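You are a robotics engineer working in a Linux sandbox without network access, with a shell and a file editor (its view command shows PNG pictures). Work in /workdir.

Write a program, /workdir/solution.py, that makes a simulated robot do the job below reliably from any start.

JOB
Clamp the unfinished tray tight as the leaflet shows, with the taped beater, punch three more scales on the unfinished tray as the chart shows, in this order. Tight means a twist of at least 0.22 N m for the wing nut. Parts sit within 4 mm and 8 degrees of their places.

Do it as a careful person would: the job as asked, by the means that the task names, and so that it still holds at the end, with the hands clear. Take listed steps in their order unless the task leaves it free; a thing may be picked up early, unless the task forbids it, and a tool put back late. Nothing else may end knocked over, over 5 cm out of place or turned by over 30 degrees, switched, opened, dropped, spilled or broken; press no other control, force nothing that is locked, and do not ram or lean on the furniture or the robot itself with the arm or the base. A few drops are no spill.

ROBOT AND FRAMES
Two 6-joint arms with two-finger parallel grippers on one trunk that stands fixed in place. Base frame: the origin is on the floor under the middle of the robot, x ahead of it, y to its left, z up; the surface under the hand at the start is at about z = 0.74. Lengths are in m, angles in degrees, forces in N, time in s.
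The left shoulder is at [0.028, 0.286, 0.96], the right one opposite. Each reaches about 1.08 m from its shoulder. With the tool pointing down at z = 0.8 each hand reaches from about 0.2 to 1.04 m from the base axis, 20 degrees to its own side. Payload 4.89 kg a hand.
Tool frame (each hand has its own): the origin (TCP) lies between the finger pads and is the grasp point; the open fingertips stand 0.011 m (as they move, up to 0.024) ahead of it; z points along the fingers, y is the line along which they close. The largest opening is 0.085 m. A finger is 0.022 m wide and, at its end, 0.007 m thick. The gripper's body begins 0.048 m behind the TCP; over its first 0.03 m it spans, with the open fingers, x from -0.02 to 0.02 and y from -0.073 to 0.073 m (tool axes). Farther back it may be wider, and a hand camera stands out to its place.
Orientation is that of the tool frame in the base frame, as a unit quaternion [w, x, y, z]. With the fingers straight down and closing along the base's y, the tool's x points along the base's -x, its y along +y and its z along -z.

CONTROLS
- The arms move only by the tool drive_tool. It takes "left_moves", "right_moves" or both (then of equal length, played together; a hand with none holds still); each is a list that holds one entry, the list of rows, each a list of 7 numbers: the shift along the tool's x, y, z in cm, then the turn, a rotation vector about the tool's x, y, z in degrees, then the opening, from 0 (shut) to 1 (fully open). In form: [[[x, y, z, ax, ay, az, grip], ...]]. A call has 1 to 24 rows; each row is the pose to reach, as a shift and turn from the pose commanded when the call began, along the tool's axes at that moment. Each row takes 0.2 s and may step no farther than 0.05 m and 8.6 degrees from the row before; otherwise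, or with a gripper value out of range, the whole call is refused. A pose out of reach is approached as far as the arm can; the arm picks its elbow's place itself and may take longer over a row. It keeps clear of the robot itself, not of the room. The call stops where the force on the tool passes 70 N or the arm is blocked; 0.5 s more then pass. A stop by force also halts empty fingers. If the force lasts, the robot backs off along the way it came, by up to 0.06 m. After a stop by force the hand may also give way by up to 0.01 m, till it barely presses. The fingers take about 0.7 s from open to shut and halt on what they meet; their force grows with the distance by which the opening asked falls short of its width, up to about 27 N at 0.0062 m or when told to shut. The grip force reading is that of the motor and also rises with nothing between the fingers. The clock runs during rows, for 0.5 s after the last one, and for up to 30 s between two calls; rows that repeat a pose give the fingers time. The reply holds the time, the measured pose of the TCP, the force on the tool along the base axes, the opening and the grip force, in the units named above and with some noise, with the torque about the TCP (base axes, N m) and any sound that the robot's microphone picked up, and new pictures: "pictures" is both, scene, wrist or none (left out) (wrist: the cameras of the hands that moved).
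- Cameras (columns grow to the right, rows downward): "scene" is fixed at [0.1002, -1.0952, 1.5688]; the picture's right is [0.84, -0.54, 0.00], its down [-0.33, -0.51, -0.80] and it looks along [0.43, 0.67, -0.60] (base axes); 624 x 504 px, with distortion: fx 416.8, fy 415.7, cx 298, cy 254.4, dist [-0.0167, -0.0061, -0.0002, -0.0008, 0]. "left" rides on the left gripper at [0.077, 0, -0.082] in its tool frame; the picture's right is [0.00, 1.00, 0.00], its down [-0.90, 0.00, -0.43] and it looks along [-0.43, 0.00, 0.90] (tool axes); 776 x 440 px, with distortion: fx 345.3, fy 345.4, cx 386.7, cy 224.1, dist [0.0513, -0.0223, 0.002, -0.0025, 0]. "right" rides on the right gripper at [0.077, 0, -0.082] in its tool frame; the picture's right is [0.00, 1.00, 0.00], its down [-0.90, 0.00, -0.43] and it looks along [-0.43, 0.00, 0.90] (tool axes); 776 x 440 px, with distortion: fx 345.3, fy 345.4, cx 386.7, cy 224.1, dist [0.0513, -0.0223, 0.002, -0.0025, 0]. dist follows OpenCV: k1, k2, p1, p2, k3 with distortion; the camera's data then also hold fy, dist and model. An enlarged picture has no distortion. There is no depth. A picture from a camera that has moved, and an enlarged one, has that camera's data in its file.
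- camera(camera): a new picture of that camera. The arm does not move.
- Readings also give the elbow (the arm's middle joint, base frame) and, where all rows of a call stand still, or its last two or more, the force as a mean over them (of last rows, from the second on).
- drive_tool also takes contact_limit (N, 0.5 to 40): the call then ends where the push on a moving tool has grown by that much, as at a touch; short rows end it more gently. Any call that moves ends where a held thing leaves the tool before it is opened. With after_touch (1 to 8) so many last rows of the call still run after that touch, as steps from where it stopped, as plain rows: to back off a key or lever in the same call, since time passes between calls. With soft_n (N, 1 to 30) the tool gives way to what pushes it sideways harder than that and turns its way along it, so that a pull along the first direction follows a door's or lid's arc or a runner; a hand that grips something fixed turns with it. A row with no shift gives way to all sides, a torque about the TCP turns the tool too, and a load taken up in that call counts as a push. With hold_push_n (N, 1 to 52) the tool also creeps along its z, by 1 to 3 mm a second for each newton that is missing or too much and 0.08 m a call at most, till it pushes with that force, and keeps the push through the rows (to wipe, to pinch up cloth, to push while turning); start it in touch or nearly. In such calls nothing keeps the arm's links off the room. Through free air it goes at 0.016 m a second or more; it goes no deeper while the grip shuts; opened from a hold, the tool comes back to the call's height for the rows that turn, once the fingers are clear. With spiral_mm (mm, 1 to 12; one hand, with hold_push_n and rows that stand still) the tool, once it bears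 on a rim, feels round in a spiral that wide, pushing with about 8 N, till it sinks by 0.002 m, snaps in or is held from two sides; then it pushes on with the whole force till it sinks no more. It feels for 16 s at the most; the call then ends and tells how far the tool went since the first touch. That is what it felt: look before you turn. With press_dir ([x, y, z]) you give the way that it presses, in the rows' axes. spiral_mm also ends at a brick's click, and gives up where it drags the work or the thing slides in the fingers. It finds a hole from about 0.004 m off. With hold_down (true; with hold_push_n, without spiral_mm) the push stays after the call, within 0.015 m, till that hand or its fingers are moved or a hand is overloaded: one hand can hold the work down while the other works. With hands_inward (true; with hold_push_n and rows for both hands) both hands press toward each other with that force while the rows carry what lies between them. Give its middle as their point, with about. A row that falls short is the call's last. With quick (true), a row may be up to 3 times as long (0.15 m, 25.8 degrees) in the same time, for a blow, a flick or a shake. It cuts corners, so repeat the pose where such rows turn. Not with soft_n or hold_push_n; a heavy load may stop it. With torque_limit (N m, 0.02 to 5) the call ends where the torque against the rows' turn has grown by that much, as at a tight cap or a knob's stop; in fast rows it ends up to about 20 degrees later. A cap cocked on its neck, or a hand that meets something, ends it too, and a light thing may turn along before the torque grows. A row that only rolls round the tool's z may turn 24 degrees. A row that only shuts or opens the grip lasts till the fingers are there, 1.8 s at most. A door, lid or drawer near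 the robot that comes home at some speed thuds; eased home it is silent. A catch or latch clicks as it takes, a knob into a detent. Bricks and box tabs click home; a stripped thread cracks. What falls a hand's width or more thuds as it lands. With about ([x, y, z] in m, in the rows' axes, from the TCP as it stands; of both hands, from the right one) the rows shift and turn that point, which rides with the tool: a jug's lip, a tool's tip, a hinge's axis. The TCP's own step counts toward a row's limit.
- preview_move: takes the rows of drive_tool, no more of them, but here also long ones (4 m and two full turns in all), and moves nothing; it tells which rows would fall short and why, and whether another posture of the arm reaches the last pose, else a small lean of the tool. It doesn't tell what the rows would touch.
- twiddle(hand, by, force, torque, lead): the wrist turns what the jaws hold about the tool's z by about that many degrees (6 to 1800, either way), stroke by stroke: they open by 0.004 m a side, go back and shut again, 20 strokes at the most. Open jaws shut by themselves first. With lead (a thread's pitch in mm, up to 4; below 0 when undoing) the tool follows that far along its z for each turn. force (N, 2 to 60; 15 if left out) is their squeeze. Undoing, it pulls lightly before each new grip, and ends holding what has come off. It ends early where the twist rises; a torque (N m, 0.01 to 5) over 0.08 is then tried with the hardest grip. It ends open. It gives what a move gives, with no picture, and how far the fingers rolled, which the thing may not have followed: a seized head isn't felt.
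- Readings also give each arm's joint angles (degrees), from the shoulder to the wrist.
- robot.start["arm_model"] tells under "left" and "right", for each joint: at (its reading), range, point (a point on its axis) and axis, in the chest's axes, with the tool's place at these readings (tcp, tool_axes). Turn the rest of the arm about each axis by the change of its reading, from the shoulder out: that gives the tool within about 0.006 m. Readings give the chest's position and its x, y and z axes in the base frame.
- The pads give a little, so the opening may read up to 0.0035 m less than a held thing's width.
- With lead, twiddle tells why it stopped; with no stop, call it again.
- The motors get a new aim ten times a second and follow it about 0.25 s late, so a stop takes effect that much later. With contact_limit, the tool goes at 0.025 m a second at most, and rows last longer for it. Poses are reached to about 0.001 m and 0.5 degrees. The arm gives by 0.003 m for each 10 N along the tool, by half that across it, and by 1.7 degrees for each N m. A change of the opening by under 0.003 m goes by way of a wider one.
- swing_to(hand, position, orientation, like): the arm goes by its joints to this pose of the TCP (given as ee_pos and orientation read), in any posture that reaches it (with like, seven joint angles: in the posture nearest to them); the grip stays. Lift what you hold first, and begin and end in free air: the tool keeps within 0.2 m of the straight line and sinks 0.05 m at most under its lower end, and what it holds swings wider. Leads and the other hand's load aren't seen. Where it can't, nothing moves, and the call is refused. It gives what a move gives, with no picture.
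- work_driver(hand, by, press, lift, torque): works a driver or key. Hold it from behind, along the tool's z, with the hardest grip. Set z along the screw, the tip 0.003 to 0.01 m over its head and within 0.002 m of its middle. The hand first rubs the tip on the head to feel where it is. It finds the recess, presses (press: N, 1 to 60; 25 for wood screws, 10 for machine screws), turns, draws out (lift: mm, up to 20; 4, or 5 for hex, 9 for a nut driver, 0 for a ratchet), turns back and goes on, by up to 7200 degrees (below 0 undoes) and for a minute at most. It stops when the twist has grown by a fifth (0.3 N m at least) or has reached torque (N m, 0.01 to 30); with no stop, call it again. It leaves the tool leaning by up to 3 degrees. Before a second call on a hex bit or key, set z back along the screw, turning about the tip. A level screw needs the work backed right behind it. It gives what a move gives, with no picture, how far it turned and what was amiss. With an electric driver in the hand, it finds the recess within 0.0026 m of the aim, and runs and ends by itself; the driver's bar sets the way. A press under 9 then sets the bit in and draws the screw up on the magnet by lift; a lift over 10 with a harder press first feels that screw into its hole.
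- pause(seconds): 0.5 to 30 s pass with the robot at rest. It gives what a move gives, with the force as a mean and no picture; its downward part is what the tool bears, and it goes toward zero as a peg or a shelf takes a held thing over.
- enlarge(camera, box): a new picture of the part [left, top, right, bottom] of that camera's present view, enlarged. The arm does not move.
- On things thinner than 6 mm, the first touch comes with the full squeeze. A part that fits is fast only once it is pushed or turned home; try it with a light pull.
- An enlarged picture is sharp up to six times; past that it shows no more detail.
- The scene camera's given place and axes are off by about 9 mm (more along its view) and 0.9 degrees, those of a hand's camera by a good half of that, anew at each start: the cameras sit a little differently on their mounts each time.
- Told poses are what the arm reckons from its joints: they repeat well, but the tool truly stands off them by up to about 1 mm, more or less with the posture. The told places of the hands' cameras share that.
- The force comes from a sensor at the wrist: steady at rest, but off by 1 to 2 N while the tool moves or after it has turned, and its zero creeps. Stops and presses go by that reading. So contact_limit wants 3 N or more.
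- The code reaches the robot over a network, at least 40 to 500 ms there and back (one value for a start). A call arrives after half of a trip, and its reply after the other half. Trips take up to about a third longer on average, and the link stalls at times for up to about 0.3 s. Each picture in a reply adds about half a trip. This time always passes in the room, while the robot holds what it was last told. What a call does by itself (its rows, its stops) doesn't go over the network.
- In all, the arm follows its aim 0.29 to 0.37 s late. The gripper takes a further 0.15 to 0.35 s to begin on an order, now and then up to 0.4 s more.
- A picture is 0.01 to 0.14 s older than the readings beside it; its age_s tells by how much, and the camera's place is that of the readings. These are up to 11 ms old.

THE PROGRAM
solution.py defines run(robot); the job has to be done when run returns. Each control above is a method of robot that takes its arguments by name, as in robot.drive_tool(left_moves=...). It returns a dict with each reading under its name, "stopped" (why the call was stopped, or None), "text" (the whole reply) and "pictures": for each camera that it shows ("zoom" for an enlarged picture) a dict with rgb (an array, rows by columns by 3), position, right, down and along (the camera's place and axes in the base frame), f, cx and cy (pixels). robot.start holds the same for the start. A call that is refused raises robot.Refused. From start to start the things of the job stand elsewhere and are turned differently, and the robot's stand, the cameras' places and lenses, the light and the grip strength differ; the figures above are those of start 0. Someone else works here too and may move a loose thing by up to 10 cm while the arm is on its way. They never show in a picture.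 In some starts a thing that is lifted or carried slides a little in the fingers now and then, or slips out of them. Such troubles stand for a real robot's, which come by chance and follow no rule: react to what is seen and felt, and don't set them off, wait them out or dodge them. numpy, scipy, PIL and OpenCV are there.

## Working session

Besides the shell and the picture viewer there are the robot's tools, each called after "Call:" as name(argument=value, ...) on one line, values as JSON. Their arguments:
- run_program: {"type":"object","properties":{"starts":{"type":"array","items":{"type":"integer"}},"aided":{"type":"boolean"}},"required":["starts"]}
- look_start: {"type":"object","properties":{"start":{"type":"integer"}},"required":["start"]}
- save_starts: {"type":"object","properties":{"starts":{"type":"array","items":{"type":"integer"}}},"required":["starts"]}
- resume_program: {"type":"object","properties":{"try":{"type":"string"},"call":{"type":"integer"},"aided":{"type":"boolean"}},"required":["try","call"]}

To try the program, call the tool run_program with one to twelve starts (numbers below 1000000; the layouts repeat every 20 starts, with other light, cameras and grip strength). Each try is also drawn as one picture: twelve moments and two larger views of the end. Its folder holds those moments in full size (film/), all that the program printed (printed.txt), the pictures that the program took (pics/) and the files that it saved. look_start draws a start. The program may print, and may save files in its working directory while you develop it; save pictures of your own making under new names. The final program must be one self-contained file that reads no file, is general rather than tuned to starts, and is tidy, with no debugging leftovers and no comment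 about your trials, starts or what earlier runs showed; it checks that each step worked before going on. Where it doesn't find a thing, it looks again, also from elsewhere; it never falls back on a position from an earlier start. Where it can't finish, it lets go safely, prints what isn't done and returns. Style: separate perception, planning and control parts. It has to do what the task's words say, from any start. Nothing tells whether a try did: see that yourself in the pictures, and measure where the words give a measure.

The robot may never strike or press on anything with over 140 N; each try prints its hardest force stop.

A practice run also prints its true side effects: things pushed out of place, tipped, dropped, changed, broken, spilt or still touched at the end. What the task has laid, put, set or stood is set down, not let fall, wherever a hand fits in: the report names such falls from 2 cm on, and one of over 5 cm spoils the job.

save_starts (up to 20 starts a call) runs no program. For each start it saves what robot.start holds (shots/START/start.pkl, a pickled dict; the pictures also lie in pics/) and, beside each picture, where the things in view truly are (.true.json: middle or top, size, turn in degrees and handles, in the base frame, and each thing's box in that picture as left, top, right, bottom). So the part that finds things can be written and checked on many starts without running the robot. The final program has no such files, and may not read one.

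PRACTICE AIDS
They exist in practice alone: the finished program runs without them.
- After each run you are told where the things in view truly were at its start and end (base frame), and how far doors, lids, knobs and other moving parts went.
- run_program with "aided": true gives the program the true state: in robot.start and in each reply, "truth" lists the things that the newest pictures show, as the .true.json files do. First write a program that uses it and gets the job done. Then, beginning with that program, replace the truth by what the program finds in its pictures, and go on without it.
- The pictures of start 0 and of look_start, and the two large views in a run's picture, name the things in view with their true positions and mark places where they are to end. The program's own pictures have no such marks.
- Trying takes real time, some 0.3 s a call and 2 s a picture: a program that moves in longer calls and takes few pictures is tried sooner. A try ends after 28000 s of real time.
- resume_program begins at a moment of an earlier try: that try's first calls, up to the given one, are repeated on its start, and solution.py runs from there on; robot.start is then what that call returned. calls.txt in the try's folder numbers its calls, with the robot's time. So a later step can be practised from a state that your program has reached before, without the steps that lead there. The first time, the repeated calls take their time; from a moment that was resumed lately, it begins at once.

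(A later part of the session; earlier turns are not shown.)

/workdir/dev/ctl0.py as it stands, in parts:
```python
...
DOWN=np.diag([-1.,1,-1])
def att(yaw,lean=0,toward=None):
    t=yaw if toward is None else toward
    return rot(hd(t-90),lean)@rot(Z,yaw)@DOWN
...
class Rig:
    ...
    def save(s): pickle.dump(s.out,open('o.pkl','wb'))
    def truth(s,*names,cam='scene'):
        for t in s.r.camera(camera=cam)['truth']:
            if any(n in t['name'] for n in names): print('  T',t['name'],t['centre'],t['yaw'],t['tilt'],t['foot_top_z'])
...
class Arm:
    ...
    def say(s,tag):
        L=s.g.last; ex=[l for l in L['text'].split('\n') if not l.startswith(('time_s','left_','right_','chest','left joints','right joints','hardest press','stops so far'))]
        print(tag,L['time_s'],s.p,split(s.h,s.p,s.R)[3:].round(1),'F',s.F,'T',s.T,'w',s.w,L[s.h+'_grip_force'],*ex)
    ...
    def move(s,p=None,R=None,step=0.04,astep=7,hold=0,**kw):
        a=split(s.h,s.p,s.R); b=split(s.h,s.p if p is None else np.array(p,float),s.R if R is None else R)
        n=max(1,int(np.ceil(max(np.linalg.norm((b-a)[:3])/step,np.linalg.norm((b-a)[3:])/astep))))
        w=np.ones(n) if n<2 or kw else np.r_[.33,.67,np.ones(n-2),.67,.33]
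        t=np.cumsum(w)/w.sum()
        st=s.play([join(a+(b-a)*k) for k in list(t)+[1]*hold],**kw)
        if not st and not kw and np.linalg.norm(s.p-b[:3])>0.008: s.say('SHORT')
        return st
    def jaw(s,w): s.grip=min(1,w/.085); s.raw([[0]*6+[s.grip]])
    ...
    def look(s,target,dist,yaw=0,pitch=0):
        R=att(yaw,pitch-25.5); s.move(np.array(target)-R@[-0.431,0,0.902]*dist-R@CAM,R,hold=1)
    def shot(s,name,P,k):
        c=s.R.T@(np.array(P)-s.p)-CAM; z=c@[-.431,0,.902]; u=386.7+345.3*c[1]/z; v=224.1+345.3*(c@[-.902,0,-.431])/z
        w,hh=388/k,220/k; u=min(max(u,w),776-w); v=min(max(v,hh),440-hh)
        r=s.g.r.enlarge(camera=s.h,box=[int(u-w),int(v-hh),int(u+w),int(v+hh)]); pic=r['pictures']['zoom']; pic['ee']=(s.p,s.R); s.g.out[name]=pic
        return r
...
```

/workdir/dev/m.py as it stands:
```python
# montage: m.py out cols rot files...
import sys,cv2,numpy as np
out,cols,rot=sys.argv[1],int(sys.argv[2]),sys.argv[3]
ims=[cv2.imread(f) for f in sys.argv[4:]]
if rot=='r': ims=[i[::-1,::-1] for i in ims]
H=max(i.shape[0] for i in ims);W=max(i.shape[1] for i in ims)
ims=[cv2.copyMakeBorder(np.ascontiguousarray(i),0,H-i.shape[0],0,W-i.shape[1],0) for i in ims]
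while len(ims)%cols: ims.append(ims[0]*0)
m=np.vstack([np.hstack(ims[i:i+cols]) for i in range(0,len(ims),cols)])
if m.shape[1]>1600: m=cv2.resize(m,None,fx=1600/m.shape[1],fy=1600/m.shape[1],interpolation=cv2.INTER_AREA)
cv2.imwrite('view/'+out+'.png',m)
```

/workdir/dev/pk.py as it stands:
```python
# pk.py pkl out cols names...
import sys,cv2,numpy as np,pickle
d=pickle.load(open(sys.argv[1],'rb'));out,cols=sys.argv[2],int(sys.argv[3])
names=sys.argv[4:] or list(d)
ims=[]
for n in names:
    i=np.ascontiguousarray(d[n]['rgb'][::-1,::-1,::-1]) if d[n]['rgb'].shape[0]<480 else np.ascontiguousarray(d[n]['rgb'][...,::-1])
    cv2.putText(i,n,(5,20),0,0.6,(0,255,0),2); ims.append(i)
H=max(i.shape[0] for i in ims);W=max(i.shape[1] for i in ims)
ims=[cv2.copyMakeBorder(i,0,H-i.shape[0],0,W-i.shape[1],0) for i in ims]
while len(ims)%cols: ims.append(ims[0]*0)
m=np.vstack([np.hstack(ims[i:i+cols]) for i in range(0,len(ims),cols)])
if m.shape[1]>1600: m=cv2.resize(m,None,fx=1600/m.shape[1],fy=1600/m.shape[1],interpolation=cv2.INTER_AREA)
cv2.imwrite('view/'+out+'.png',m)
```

```bash
cd /workdir; ls runs/002_start4/pics runs/003_start8/pics runs/005_start8/pics runs/004_start8/pics | head -120; cat runs/013_start8/solution.py | tail -45; tail -30 runs/013_start8/printed.txt
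```

```text
runs/002_start4/pics:
000_left.json
000_left.png
000_right.json
000_right.png
000_scene.json
000_scene.png
001_zoom.json
001_zoom.png
002_zoom.json
002_zoom.png
003_zoom.json
003_zoom.png

runs/003_start8/pics:
000_left.json
000_left.png
000_right.json
000_right.png
000_scene.json
000_scene.png
002_right.json
002_right.png
003_zoom.json
003_zoom.png
004_zoom.json
004_zoom.png
005_zoom.json
005_zoom.png
006_zoom.json
006_zoom.png
007_zoom.json
007_zoom.png
008_zoom.json
008_zoom.png
009_zoom.json
009_zoom.png
010_zoom.json
010_zoom.png
011_zoom.json
011_zoom.png
014_right.json
014_right.png
015_zoom.json
015_zoom.png
017_right.json
017_right.png
018_zoom.json
018_zoom.png

runs/004_start8/pics:
000_left.json
000_left.png
000_right.json
000_right.png
000_scene.json
000_scene.png
002_right.json
002_right.png
003_zoom.json
003_zoom.png
006_right.json
006_right.png
007_zoom.json
007_zoom.png

runs/005_start8/pics:
000_left.json
000_left.png
000_right.json
000_right.png
000_scene.json
000_scene.png
002_zoom.json
002_zoom.png
004_zoom.json
004_zoom.png
007_zoom.json
007_zoom.png
009_zoom.json
009_zoom.png
012_zoom.json
012_zoom.png
014_zoom.json
014_zoom.png
015_zoom.json
015_zoom.png
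016_zoom.json
016_zoom.png
020_zoom.json
020_zoom.png
022_zoom.json
022_zoom.png
025_zoom.json
025_zoom.png
027_zoom.json
027_zoom.png
030_zoom.json
030_zoom.png
032_zoom.json
032_zoom.png
035_zoom.json
035_zoom.png
039_zoom.json
039_zoom.png
041_zoom.json
041_zoom.png
044_zoom.json
044_zoom.png
046_zoom.json
046_zoom.png
047_zoom.json
047_zoom.png
    B=np.array([.4553,-.13,0]); pad=np.array([.694,-.155,0])
    L.move([.4,.4,1.1],DOWN)
    s=np.array([.304,-.046,0]); s2=np.array([.35,-.52,0])
    A.grip=.5; A.move(s+Z*.92,att(-41)); A.move(s+Z*.766,hold=1); A.jaw(0); A.move(s+Z*.85); A.move(s2+Z*.85,DOWN); A.move(s2+Z*.7665,hold=1); A.jaw(.045); A.move(s2+Z*.93)
    A.grip=.88; A.move(pad+[0,-.066,.93],DOWN); A.move(pad+[0,-.066,.7635],DOWN,hold=1); A.jaw(0)
    A.move(pad+[0,-.066,.85],DOWN); A.move(B+[0,-.066,.85],DOWN); A.move(B+[0,-.066,.794],DOWN,step=.01)
    A.jaw(.07); A.move(B+[0,-.066,.95])
    az=135; R=att(az+90+180,51,az+180); A.grip=.42
    for i in range(2):
        tr,yaw=get(g,'tray'); print(tr,yaw)
        gp=tr+hd(az)*.150+Z*.7745
        A.move(gp-R[:,2]*.06+Z*.1,R); A.move(gp-R[:,2]*.06,R)
    A.move(gp,R,step=.01,hold=1); A.jaw(0); g.truth('tray')
    A.move(gp+Z*.16,R,step=.02);g.truth('tray')
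    R=rot(Z,2)@R; az+=2
    A.move(B+hd(az)*.152+Z*.935,R,step=.03); A.move(B+hd(az)*.152+Z*.84,R,step=.02,hold=1); c,_=get(g,'tray'); print(c)
    A.move(np.r_[(A.p+B-c)[:2],.8195],R,step=.005); A.jaw(.03); A.move(A.p-R[:,2]*.06);A.move(A.p+Z*.1); g.truth('tray')
    for s,yaw,side in((np.array([.349,-.402,0]),-36,-1),(s2,0,1)):
        st=B+Y*.179*side
        A.grip=.5; A.move(s+Z*.92,att(yaw)); A.move(s+Z*.766,hold=1); A.jaw(0); A.move(s+Z*.92)
        Rs=att(90*side)
        A.move(st+Z*.92,Rs); A.move(st+Z*.89,Rs,hold=1); c,_=get(g,'strap',st,'right'); A.move(A.p+st-c,hold=1)
        A.raw([[0]*7]*3,hold_push_n=6,spiral_mm=4); A.say('spiral')
        A.move(np.r_[A.p[:2],.845],Rs,step=.003,contact_limit=5); A.say('down')
        A.jaw(.04); A.move(st+Z*.92)
    for A,n,yaw,side in((A,np.array([.454,-.404,0]),57,-1),(L,np.array([.294,.052,0]),-45,1)):
        st=B+Y*.179*side
        A.move(n+Z*.93,att(yaw)); A.jaw(.058); A.move(n+Z*.768,step=.02,hold=1); A.say('nut'); A.jaw(0); A.move(n+Z*.93)
        y0=0
        A.move(st+Z*.93,att(y0)); A.move(st+Z*.892,hold=1); c,_=get(g,'nut',st,A.h); A.move(A.p+st-c,hold=1)
        A.raw([[0]*7]*3,hold_push_n=6,spiral_mm=4); A.say('spiral')
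        A.raw([[0,0,0,0,0,15*(i+1),0] for i in range(7)],hold_push_n=5); A.say('turn')
        for k in range(11):
            A.raw([[0,0,0,0,0,0,.68]]+[[0,0,0,0,0,-22.5*(i+1),.68] for i in range(8)]+[[0,0,0,0,0,-180,.68],[0,0,0,0,0,-180,0]])
            A.raw([[0,0,.0625*(i+1)/8,0,0,22.5*(i+1),0] for i in range(8)],torque_limit=.3)
            if k in(0,5,10) or g.last['stopped']: A.say(f's{k}')
        A.raw([[0,0,0,0,0,0,.68]]+[[0,0,0,0,0,-22.5*(i+1),.68] for i in range(8)]+[[0,0,0,0,0,-180,.68],[0,0,0,0,0,-180,0]])
        g.truth('nut',cam=A.h)
        A.raw([[0,0,0,0,0,10*(i+1),0] for i in range(4)]); t0=A.T[2]; o=[]
        for k in range(40):
            A.raw([[0,0,0,0,0,3,0]]*3); o.append((round(split(A.h,A.p,A.R)[5].item(),1),A.T[2].item(),A.w))
            if A.T[2]-t0>.45: break
        print(o); A.pause(2); A.say('hold'); A.jaw(.06); A.pause(); A.say('open'); g.truth('nut','strap','tray',cam=A.h)
        A.move(A.p+Z*.1); A.move([.4,.45*side-.1,1.1],DOWN)
    g.save()
turn 190.0 [ 0.4549 -0.31    0.8705] [   0.2   -0.  -105.2] F [-8.  -3.8  5.6] T [ 0.26 -0.36  0.17] w 0.0452 27.3 hardest press of base, trunk or arm so far: 83 N stops so far: 1
s0 198.4 [ 0.4551 -0.309   0.8686] [   0.   -0. -105.] F [-5.6 -0.7  0.9] T [ 0.42 -0.32  0.15] w 0.0452 27.4 hardest press of base, trunk or arm so far: 83 N stops so far: 1
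s5 235.7 [ 0.4551 -0.3092  0.8657] [   0.1    0.1 -105. ] F [-6.  -1.1  1. ] T [ 0.3  -0.48  0.1 ] w 0.0452 27.8 hardest press of base, trunk or arm so far: 83 N stops so far: 1
s10 274.1 [ 0.4551 -0.3091  0.8627] [  -0.1    0.1 -104.8] F [-5.  -0.1  2. ] T [ 0.32 -0.23  0.13] w 0.0452 27.3 hardest press of base, trunk or arm so far: 83 N stops so far: 1
  T wing nut [0.294, 0.052, 0.753] 45.0 0 [0.74, 0.766]
  T wing nut [0.455, -0.309, 0.851] 164.0 0 [0.838, 0.864]
[(32.0, 0.08, 0.0452), (29.0, 0.09, 0.0452), (26.1, 0.08, 0.0452), (23.1, 0.07, 0.0452), (20.0, 0.01, 0.0452), (17.1, 0.09, 0.0452), (14.0, 0.09, 0.0452), (11.0, 0.09, 0.0452), (7.9, 0.09, 0.0452), (5.0, 0.12, 0.0452), (1.9, 0.13, 0.0452), (-1.1, 0.13, 0.0452), (-4.0, 0.13, 0.0452), (-6.9, 0.13, 0.0452), (-9.8, 0.15, 0.0452), (-12.6, 0.17, 0.0452), (-15.6, 0.19, 0.0452), (-18.6, 0.22, 0.0452), (-21.8, 0.19, 0.0452), (-24.6, 0.22, 0.0452), (-27.5, 0.19, 0.0452), (-30.6, 0.23, 0.0452), (-33.6, 0.23, 0.0452), (-36.8, 0.2, 0.0452), (-39.7, 0.23, 0.0452), (-42.5, 0.25, 0.0452), (-45.8, 0.2, 0.0452), (-48.7, 0.22, 0.0452), (-51.7, 0.22, 0.0452), (-54.6, 0.22, 0.0452), (-57.8, 0.23, 0.0452), (-60.7, 0.25, 0.0452), (-63.5, 0.2, 0.0452), (-66.8, 0.23, 0.0452), (-69.6, 0.21, 0.0452), (-72.8, 0.24, 0.0452), (-75.6, 0.21, 0.0452), (-78.6, 0.24, 0.0452), (-81.7, 0.25, 0.0452), (-84.5, 0.25, 0.0452)]
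hold 342.9 [ 0.4552 -0.3091  0.8619] [ -0.2  -0.  -84.7] F [-5.6 -0.7  1.1] T [ 0.33 -0.51  0.17] w 0.0452 27.7 hardest press of base, trunk or arm so far: 83 N stops so far: 1
open 345.6 [ 0.456  -0.3098  0.8627] [ -0.2  -0.  -85.2] F [-2.9 -2.1  1.4] T [ 0.26 -0.46  0.1 ] w 0.0598 0.0 hardest press of base, trunk or arm so far: 83 N stops so far: 1
  T unfinished tray [0.455, -0.129, 0.807] -89.0 2 [0.782, 0.833]
  T clamp strap [0.454, 0.049, 0.836] 91.0 8 [0.826, 0.847]
  T clamp strap [0.455, -0.31, 0.831] -90.0 4 [0.823, 0.839]
  T wing nut [0.294, 0.052, 0.753] 45.0 0 [0.74, 0.766]
  T wing nut [0.455, -0.309, 0.85] 5.0 0 [0.837, 0.863]
nut 360.0 [0.2945 0.0513 0.7682] [ -0.1   0.1 -45.2] F [-0.8 -1.1  0.7] T [ 0.06 -0.02  0.02] w 0.0585 0.1 hardest press of base, trunk or arm so far: 83 N stops so far: 1
spiral 377.6 [0.4563 0.0489 0.8706] [-0.2 -0.5  0.3] F [-0.6  0.3  0.1] T [ 0.12 -0.1   0.02] w 0.0452 27.7 the left tool went since the first touch: [0.0, 0.0, -0.0001] hardest press of base, trunk or arm so far: 83 N stops so far: 1 stopped in row 3 (left hand): it sank and bears again, or is held from two sides; the commanded pose is now the measured one
turn 379.8 [0.4546 0.0476 0.8697] [  -0.1   -0.1 -104.8] F [-7.  -2.8  6.7] T [-0.1   0.24  0.06] w 0.0452 27.2 hardest press of base, trunk or arm so far: 83 N stops so far: 1
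s0 387.6 [0.455  0.0486 0.8672] [  -0.3   -0.1 -104.2] F [-4.  -1.8  2.6] T [-0.19  0.53  0.07] w 0.0452 27.4 hardest press of base, trunk or arm so far: 83 N stops so far: 1
s5 428.1 [0.4549 0.0488 0.8645] [  -0.3    0.  -104.5] F [-4.5 -2.5  1.9] T [-0.11  0.47  0.07] w 0.0452 27.6 hardest press of base, trunk or arm so far: 83 N stops so far: 1
s10 468.6 [0.4551 0.049  0.861 ] [  -0.    -0.2 -104.4] F [-2.1  0.8  2.8] T [-0.2   0.57  0.16] w 0.0452 27.7 hardest press of base, trunk or arm so far: 83 N stops so far: 1
  T wing nut [0.455, 0.049, 0.851] 167.0 0 [0.838, 0.864]
  T wing nut [0.455, -0.309, 0.851] 6.0 1 [0.837, 0.864]
[(32.6, 0.08, 0.0452), (29.8, 0.07, 0.0452), (26.6, 0.09, 0.0452), (23.7, 0.11, 0.0452), (20.7, 0.15, 0.0452), (17.7, 0.1, 0.0452), (14.8, 0.11, 0.0452), (11.7, 0.11, 0.0452), (8.9, 0.11, 0.0452), (5.5, 0.12, 0.0452), (2.6, 0.14, 0.0452), (-0.3, 0.21, 0.0452), (-2.7, 0.37, 0.0452), (-6.0, 0.35, 0.0456), (-9.3, 0.23, 0.0456), (-12.4, 0.22, 0.0452), (-15.3, 0.17, 0.0452), (-18.3, 0.07, 0.0449), (-21.6, 0.02, 0.0439), (-24.6, -0.05, 0.0435), (-28.1, -0.13, 0.0425), (-31.0, 0.06, 0.0207), (-33.7, 0.11, 0.0207), (-36.7, 0.11, 0.0207), (-39.8, 0.11, 0.0207), (-42.6, 0.1, 0.0207), (-45.5, 0.13, 0.0207), (-48.8, 0.12, 0.0207), (-51.8, 0.12, 0.0207), (-54.7, 0.12, 0.0207), (-57.8, 0.16, 0.0207), (-60.7, 0.13, 0.0207), (-63.6, 0.11, 0.0207), (-66.9, 0.1, 0.0207), (-69.9, 0.12, 0.0207), (-72.9, 0.14, 0.0204), (-75.8, 0.16, 0.0204), (-78.6, 0.17, 0.0207), (-82.0, 0.17, 0.0207), (-84.7, 0.18, 0.0207)]
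hold 540.5 [0.455  0.0471 0.8619] [ -0.2  -0.3 -84.7] F [-4.9 -1.3  2.4] T [-0.25  0.35  0.18] w 0.0207 28.3 hardest press of base, trunk or arm so far: 83 N stops so far: 1
open 543.8 [0.4549 0.0471 0.8619] [ -0.2  -0.3 -84.7] F [ 0.  -1.   1.8] T [-0.2   0.3   0.04] w 0.0595 0.0 hardest press of base, trunk or arm so far: 83 N stops so far: 1
  T unfinished tray [0.455, -0.131, 0.805] -89.0 0 [0.784, 0.826]
  T clamp strap [0.454, 0.049, 0.832] 86.0 0 [0.826, 0.838]
  T clamp strap [0.455, -0.31, 0.832] -90.0 1 [0.825, 0.838]
  T wing nut [0.455, 0.049, 0.851] 90.0 0 [0.838, 0.864]
  T wing nut [0.455, -0.309, 0.851] 6.0 1 [0.837, 0.864]
```

```bash
cd /workdir; python dev/m.py a 2 n runs/002_start4/pics/00[123]_zoom.png; python dev/m.py b 2 r runs/003_start8/pics/00[3-8]_zoom.png;  python dev/m.py c 2 r runs/003_start8/pics/009_zoom.png runs/003_start8/pics/01[0158]_zoom.png runs/004_start8/pics/003_zoom.png
```

```text
(no output)
```

View /workdir/view/b.png

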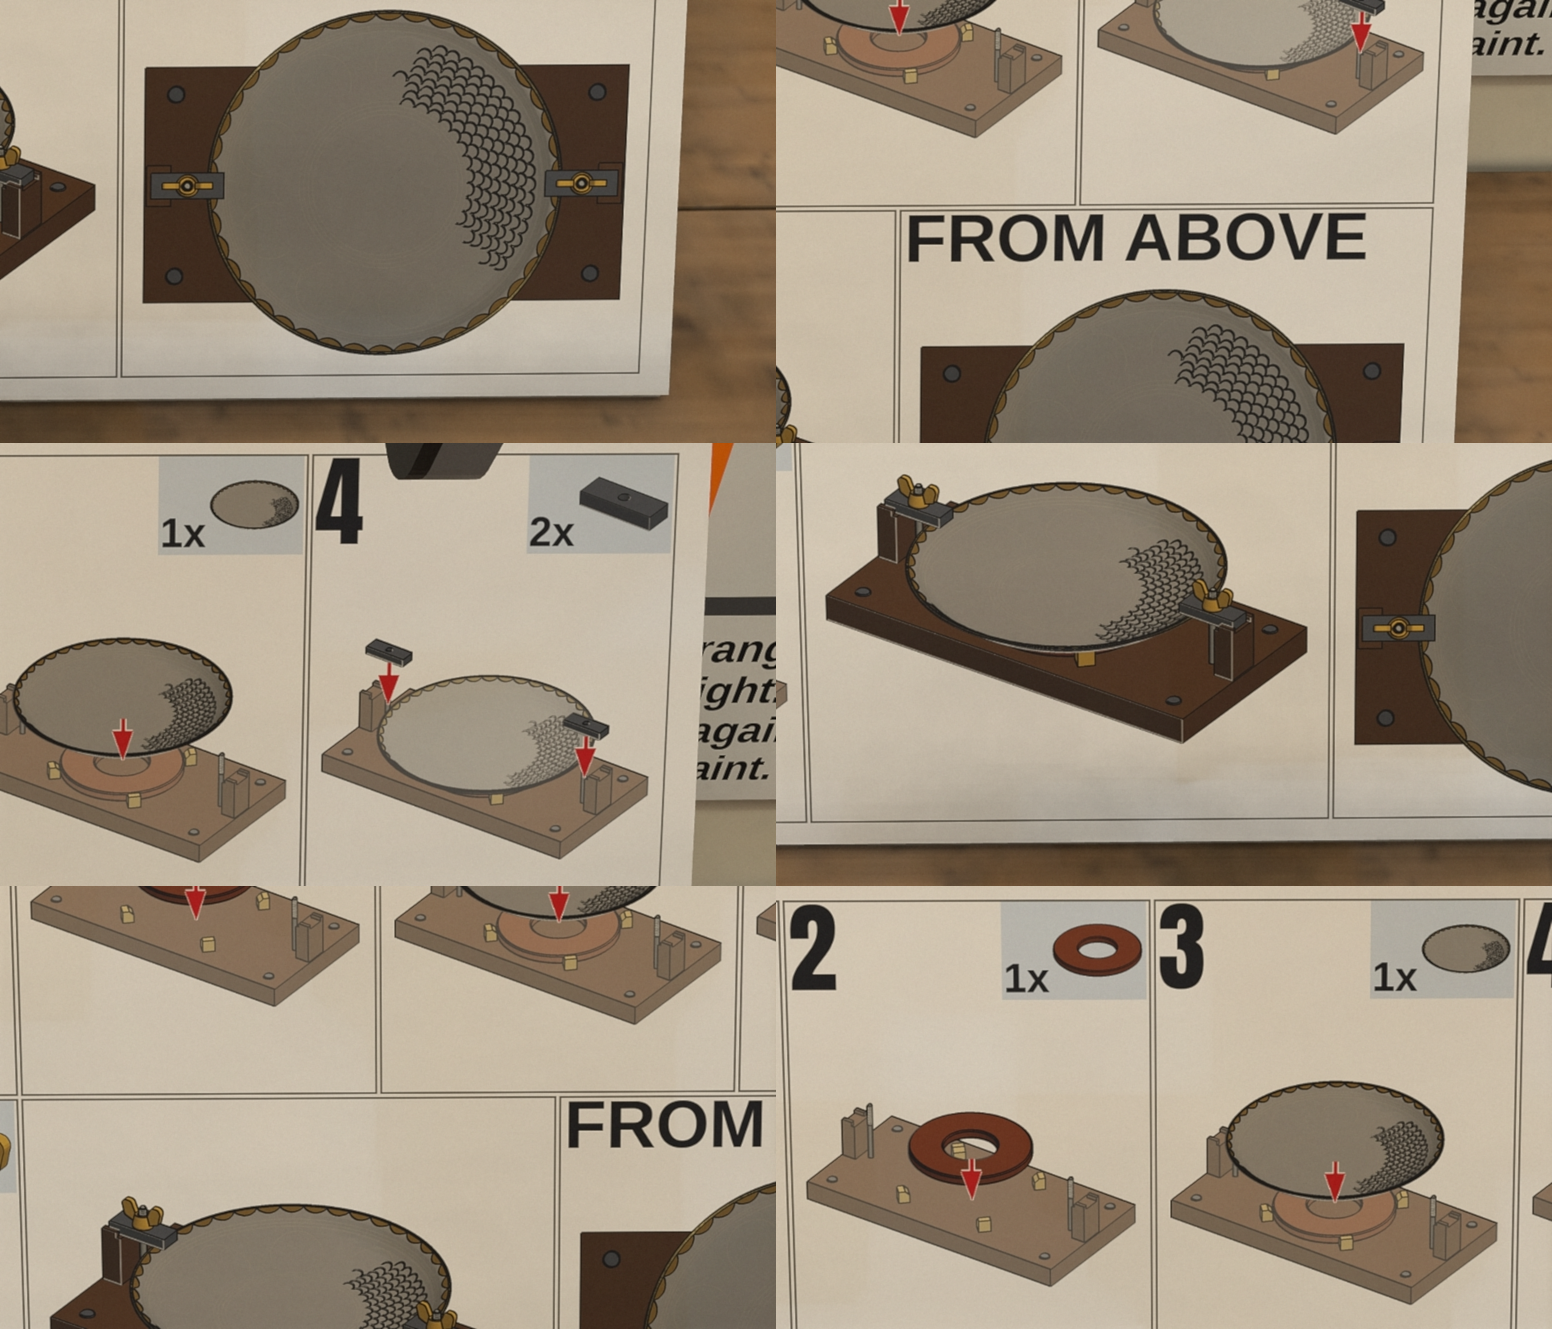

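View /workdir/view/c.png

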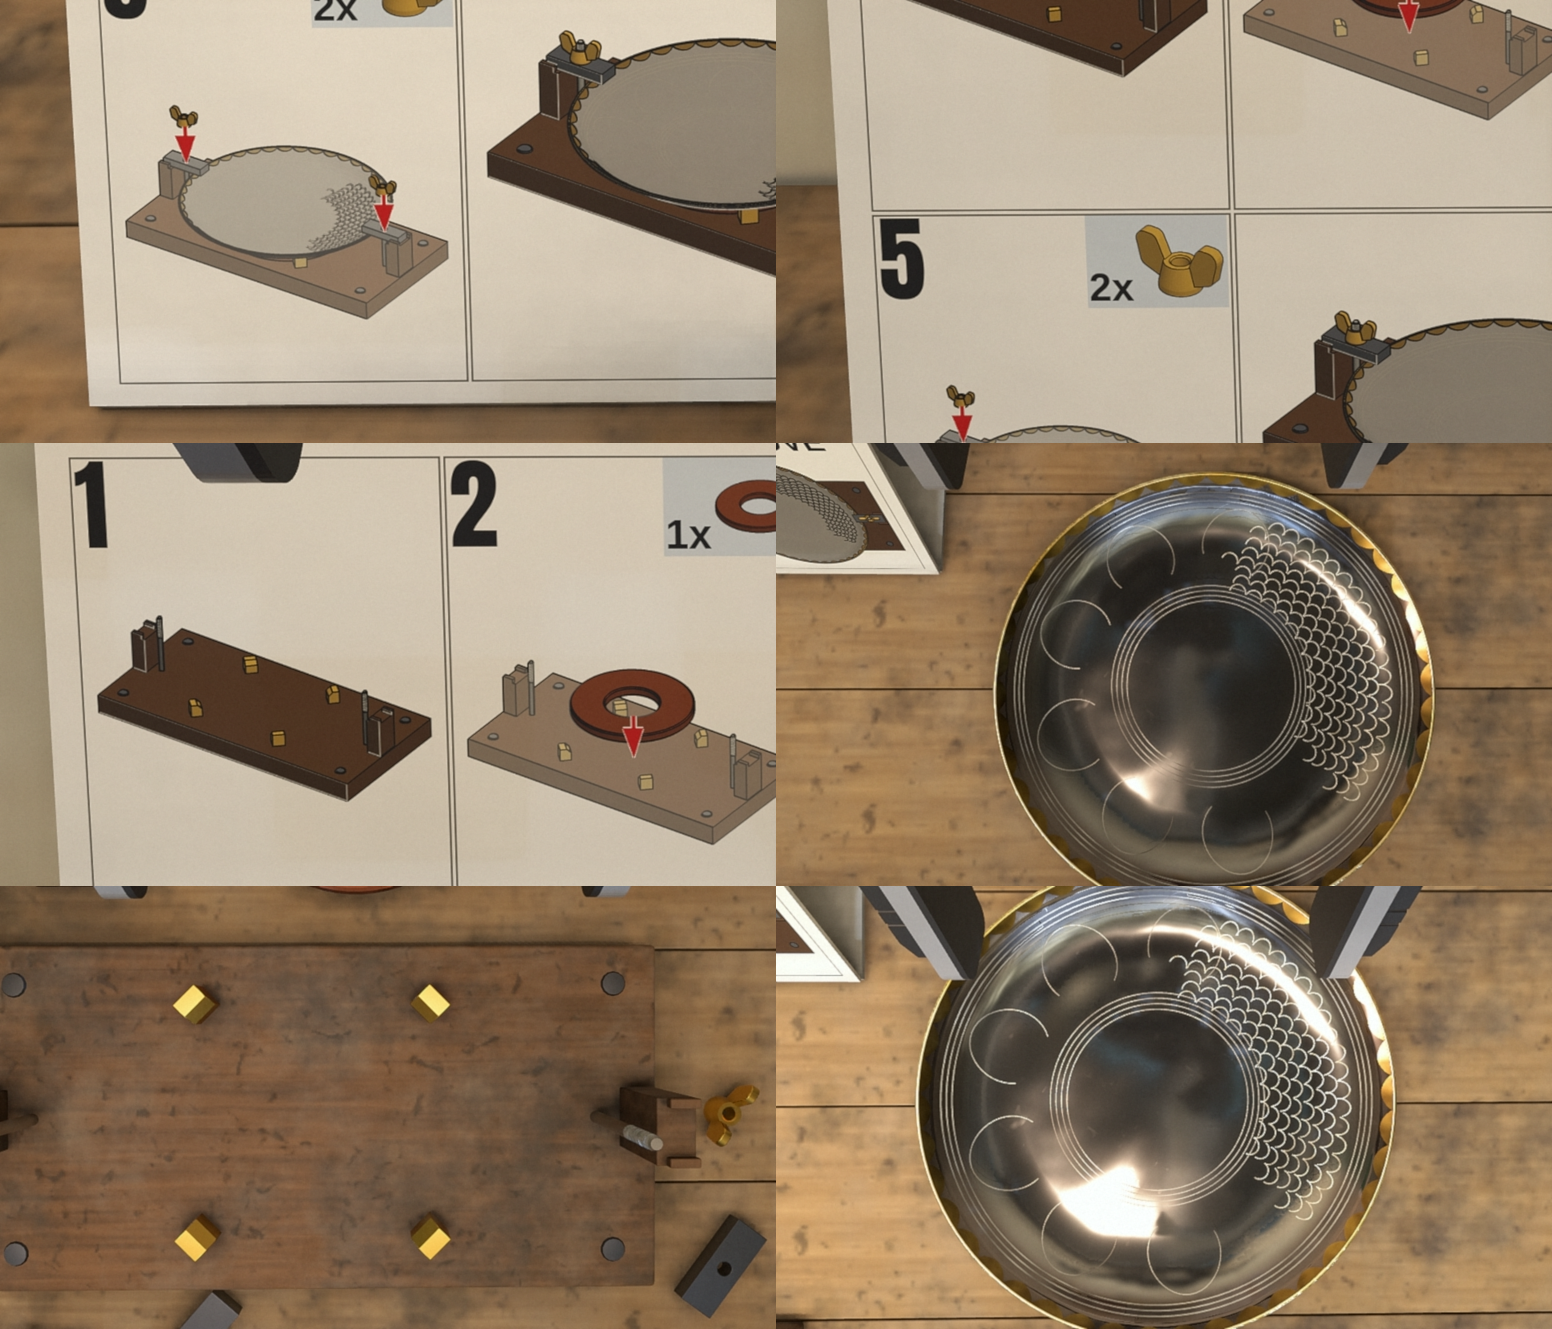

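View /workdir/view/a.png

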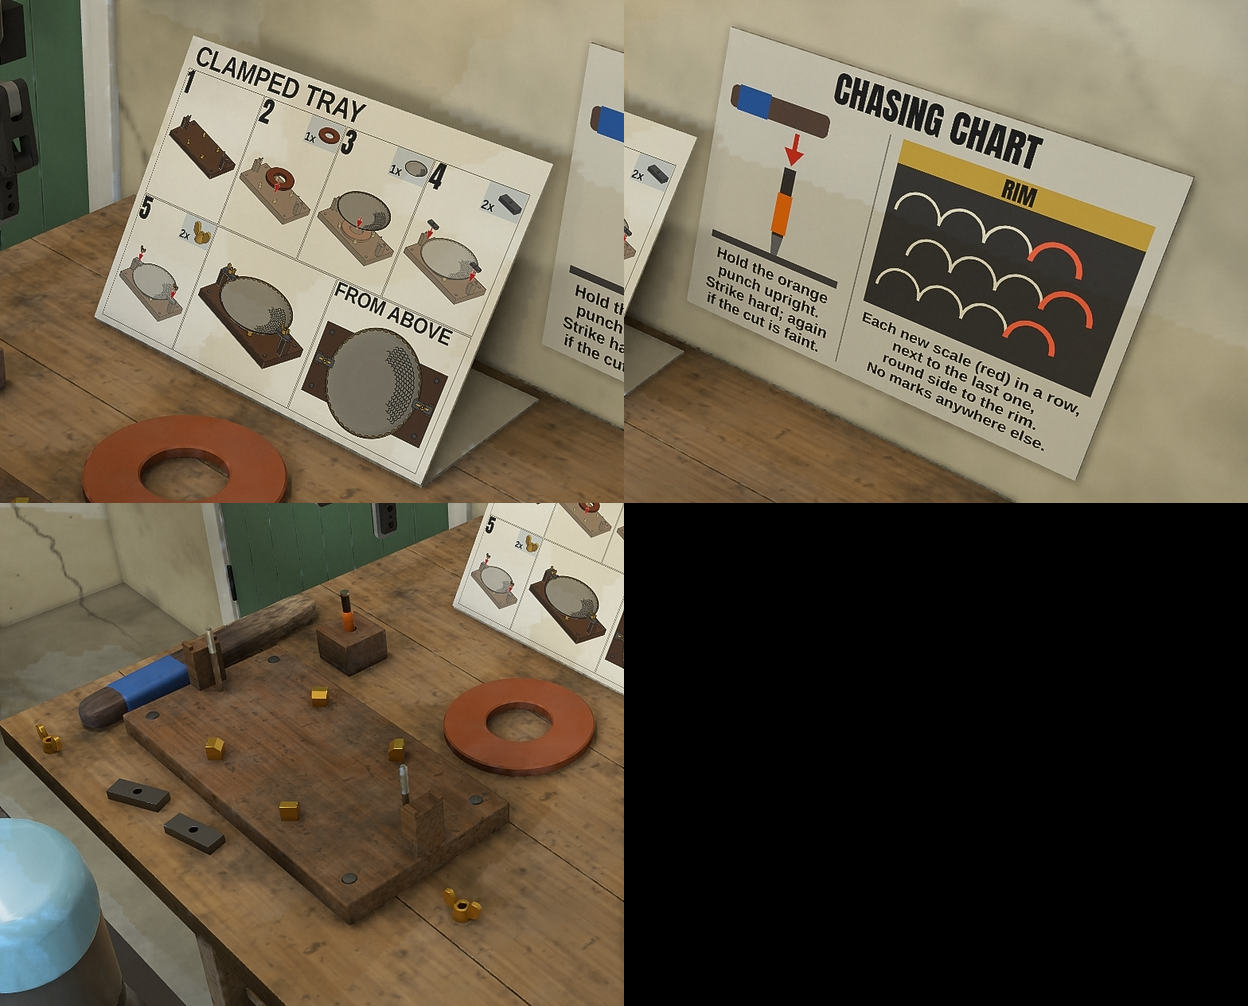

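```bash
cd /workdir; python -c "
import pickle;d=pickle.load(open('runs/005_start8/geo.pkl','rb'));print(list(d))"; cat dev/base0.py | head -40; cat dev/geo3.py; python -c "
import numpy as np;a=np.load('dev/scales8.npy');print(a.shape,a[:5])"
```

```text
['tray_top', 'pat0', 'pat1', 'pat2', 'tray_45', 'tray_side', 'tray_side2', 'tray_side3', 'stud_top', 'stud_side', 'stud_front', 'nut_top', 'nut_side', 'board0', 'board1', 'punch_top', 'punch_side', 'beater_top', 'beater_side', 'punch_side2']
import numpy as np, cv2, pickle
from scipy.spatial.transform import Rotation as Rot
def Rz(a): return Rot.from_euler('z',a,degrees=True).as_matrix()
def Ry(a): return Rot.from_euler('y',a,degrees=True).as_matrix()
def Rx(a): return Rot.from_euler('x',a,degrees=True).as_matrix()
DOWN=np.diag([-1.,1,-1])
def q2R(q): return Rot.from_quat([q[1],q[2],q[3],q[0]]).as_matrix()
def R2q(R):
    q=Rot.from_matrix(R).as_quat(); return [float(q[3]),float(q[0]),float(q[1]),float(q[2])]
CAM=np.array([0.077,0,-0.082])
class B:
    def __init__(s,robot):
        s.r=robot; s.last=robot.start; s.grip={h:min(1,robot.start[h+'_width']/0.085) for h in('left','right')}
    def pose(s,h): return np.array(s.last[h+'_ee_pos']),q2R(s.last[h+'_orientation'])
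    def move(s,h,p=None,R=None,grip=None,step=0.045,astep=8,hold=0,**kw):
        p0,R0=s.pose(h)
        p=p0 if p is None else np.array(p,float); R=R0 if R is None else R
        if grip is not None: s.grip[h]=grip
        while True:
            p0,R0=s.pose(h)
            d=R0.T@(p-p0); w=Rot.from_matrix(R0.T@R).as_rotvec(degrees=True)
            n=max(1,int(np.ceil(max(np.linalg.norm(d)/step,np.linalg.norm(w)/astep))))
            m=min(n,24-hold)
            rows=[[*(d*100*(i+1)/n),*(w*(i+1)/n),s.grip[h]] for i in range(m)]
            rows+= [rows[-1]]*hold
            s.last=s.r.drive_tool(**{h+'_moves':[[[float(x) for x in r] for r in rows]]},**kw)
            if s.last['stopped']: print('STOP',s.last['stopped'])
            if m==n or s.last['stopped']: return s.last
    def look(s,h,target,dist,yaw=0,pitch=0):
        # pitch: camera axis angle from straight down toward +x (after yaw)
        R=Rz(yaw)@Ry(-(pitch-25.5))@DOWN
        along=R@np.array([-0.431,0,0.902])
        c=np.array(target)-along*dist
        return s.move(h,c-R@CAM,R)
    def zoom(s,h,cx,cy,k):
        w,hh=776/k/2,440/k/2
        cx=min(max(cx,w),776-w); cy=min(max(cy,hh),440-hh)
        return s.r.enlarge(camera=h,box=[int(cx-w),int(cy-hh),int(cx+w),int(cy+hh)])
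def proj(pic,P):
    d=np.array(P)-pic['position']; z=d@pic['along']
from geo1 import *
def tri(*obs):
    A=0;b=0;L=[]
    for k,x,y in obs:
        v=vs[k]; d=v.cam([775-x,442-y])[0]@v.R.T; d/=np.linalg.norm(d); M=np.eye(3)-np.outer(d,d); A=A+M;b=b+M@v.p;L.append((M,v.p))
    X=np.linalg.solve(A,b); return X,[round(np.linalg.norm(M@(X-p))*1000,2).item() for M,p in L]
H=lambda k,x,y,z:vs[k].hit([775-x,442-y],z)[0]
print('studR',tri(('board0',614,268),('board1',604,158),('stud_top',25,356)))
print('studL',tri(('board0',6,270),('board1',20,160)))
for a,b in(((71,133),(106,147)),((580,133),(557,145)),((71,361),(30,345)),((580,360),(605,342))): print('bolt',tri(('board0',*a),('board1',*b)))
for a in((37,101),(615,101),(37,392),(615,390)): print('corner',H('board0',*a,0.77))
for a in((224.5,150),(425,150),(225,348),(424.5,347.5)): print('stop',H('board0',*a,0.785))
print('heel near inner',tri(('stud_top',163,435),('stud_side',85,183),('stud_front',598,155)))
print('heel far inner',tri(('stud_top',163,229),('stud_side',120,40),('stud_front',346,138)))
print('heel near outer',tri(('stud_top',283,436),('stud_side',242,181)))
print('rib near inner top',tri(('stud_top',186,439),('stud_side',114,140)))
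print('rib',[H('stud_top',*a,0.831) for a in((186,231),(279,258),(186,411),(279,440))])
print('stud dia',H('stud_top',5,356,0.86)-H('stud_top',46,356,0.86))
print('nut hub top',tri(('nut_top',339,182),('nut_side',338,175)))
print('nut hole',H('nut_top',299,182,0.756)-H('nut_top',379,182,0.756),H('nut_top',305,182,0.756)-H('nut_top',373,182,0.756),H('nut_top',275,182,0.756)-H('nut_top',403,182,0.756))
v=vs['nut_side']; n=np.array([np.cos(np.radians(57)),np.sin(np.radians(57)),0]); c0=tri(('nut_top',339,182),('nut_side',338,175))[0]
for x,y in((151,120),(160,98),(240,98),(178,215),(258,250),(258,282),(523,120),(498,215)):
    d=v.cam([775-x,442-y])[0]@v.R.T; X=v.p+d*((c0-0.002*n-v.p)@n)/(d@n); print('wing',round(np.hypot(*(X-c0)[:2]),4),round(X[2],4))
print('strap hole',H('board0',670,378,0.752)-H('board0',682.5,378,0.752))
print('pad hole',H('board1',1103-776,44,0.754)-H('board1',1182-776,44,0.754))
for k in('punch_side','punch_top','beater_top','beater_side'): vs[k].set(np.r_[-0.002,0.002,0,np.radians([0.55,-0.05,0])])
v=vs['punch_side']
for x,y in((383,41),(383,66),(383,172),(383,282)):
    d=v.cam([775-x,442-y])[0]@v.R.T; x0=0.6375 if y<50 else 0.633; print('punch',v.p+d*(x0-v.p[0])/d[0])
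print('block',[H('punch_side',*a,0.785) for a in((231,349),(532,350),(261,199),(505,200),(349,266),(415,266))])
print('beater',[H('beater_top',*a,0.765) for a in((73,612),(703,703),(460,670),(622,690))])
(136, 4) [[  64.03593586 -111.28084255    6.17530717    0.27357826]
 [  64.18483425 -104.33489229    6.09932549    0.29839826]
 [  64.2224785   -98.57030626    5.98144646    0.30288151]
 [  64.16839836  -93.75848452    6.09846112    0.32450864]
 [  64.32615569  -68.39676549    5.99314525    0.25823602]]
```

```bash
cd /workdir; cat dev/ctl0.py > solution.py; cat >> solution.py <<'E'
def run(robot):
    g=Rig(robot); L=Arm(g,'left'); A=Arm(g,'right')
    P=np.array([.639,.03,0]); h=-60; R=att(h,70)
    L.grip=.45; gp=P+Z*.812-R[:,2]*.008
    L.move(gp-R[:,2]*.05+Z*.12,R); L.move(gp-R[:,2]*.05,R); L.shot('pre',P+Z*.81,2); L.move(gp,R,step=.01,hold=1); L.say('at'); L.jaw(0); L.say('shut'); g.truth('punch',cam='left')
    L.shot('held',P+Z*.81,1.5)
    L.move(gp+Z*.06,R,step=.01); L.say('up'); g.truth('punch',cam='left')
    Q=np.array([.55,-.05,1.0]); L.move(Q,R,hold=2); g.truth('punch',cam='left'); L.say('air')
    tip=L.p+R[:,2]*.008-Z*.064
    L.shot('own',tip,4); L.shot('own1',tip,1.2)
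    for yaw in(30,75,120):
        A.look(tip,.19,yaw,85); A.shot(f's{yaw}',tip+Z*.01,5)
    A.shot('whole',tip+Z*.045,2)
    A.move([.5,-.5,1.1],DOWN)
    # tip toward the right camera
    R2=att(-90,0); L.move([.55,0,.95],R2,hold=2); d=R2@R.T@(-Z); tip=L.p+R2[:,2]*.008+d*.064; print(d)
    A.look(tip,.17,90,105); A.shot('end',tip,6)
    A.look(tip,.17,70,80); A.shot('end2',tip,6)
    g.save()
E
```

```text
(no output)
```

Call:
run_program(starts=[8], aided=true)

```text
start 8: the program ran to its end; ended at 46 s after 26 calls; force stops 0; side effects: bench punch tipped; bench punch is still touched; picture: runs/015_start8/film.png
truly, at the start (base frame, m): ring pad middle [0.694, -0.155, 0.747], turned -172.0 degrees; unfinished tray middle [0.729, -0.612, 0.761], turned -92.0 degrees; clamp strap middle [0.304, -0.046, 0.746], turned -41.0 degrees; clamp strap middle [0.349, -0.402, 0.746], turned -36.0 degrees; wing nut middle [0.294, 0.052, 0.753], turned 45.0 degrees; wing nut middle [0.454, -0.404, 0.753], turned 147.0 degrees; taped beater middle [0.524, 0.15, 0.755], turned -8.0 degrees; orange punch middle [0.639, 0.03, 0.796], turned 0.0 degrees; clamping leaflet middle [0.914, -0.184, 0.873], turned -90.0 degrees
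truly, at the end (base frame, m): ring pad middle [0.694, -0.155, 0.747], turned -172.0 degrees; unfinished tray middle [0.729, -0.612, 0.761], turned -92.0 degrees; clamp strap middle [0.304, -0.046, 0.746], turned -41.0 degrees; clamp strap middle [0.349, -0.402, 0.746], turned -36.0 degrees; wing nut middle [0.294, 0.052, 0.753], turned 45.0 degrees; wing nut middle [0.454, -0.404, 0.753], turned 147.0 degrees; taped beater middle [0.53, 0.144, 0.755], turned -9.0 degrees; orange punch middle [0.551, 0.019, 0.937], turned -19.0 degrees; clamping leaflet middle [0.914, -0.184, 0.873], turned -90.0 degrees
at 8.7 [0.6335 0.0389 0.8177] [-58.1 -33.6 -60.2] F [-3.3  2.5  8.9] T [1.17 0.82 0.18] w 0.0381 0.0
shut 10.3 [0.6336 0.0385 0.8178] [-58.1 -33.3 -60.3] F [-0.8 -2.3 10. ] T [1.11 0.78 0.3 ] w 0.0133 27.7
  T orange punch [0.639, 0.03, 0.796] 0.0 1 [0.748, 0.844]
up 13.4 [0.6354 0.037  0.8717] [-62.6 -36.8 -59.6] F [-0.5 -3.1 -2.4] T [-0.26 -0.17  0.31] w 0.0122 27.7
  T orange punch [0.641, 0.028, 0.853] -16.0 2 [0.805, 0.901]
  T orange punch [0.555, -0.058, 0.981] -17.0 1 [0.933, 1.029]
air 16.3 [ 0.5496 -0.0496  1.0001] [-60.8 -35.1 -60.1] F [-0.1 -3.2 -1.8] T [-0.16 -0.12  0.26] w 0.0122 27.2
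[ 0.      0.9397 -0.342 ]
```

```bash
cd /workdir; python dev/pk.py runs/015_start8/o.pkl a 2
```

```text
(no output)
```

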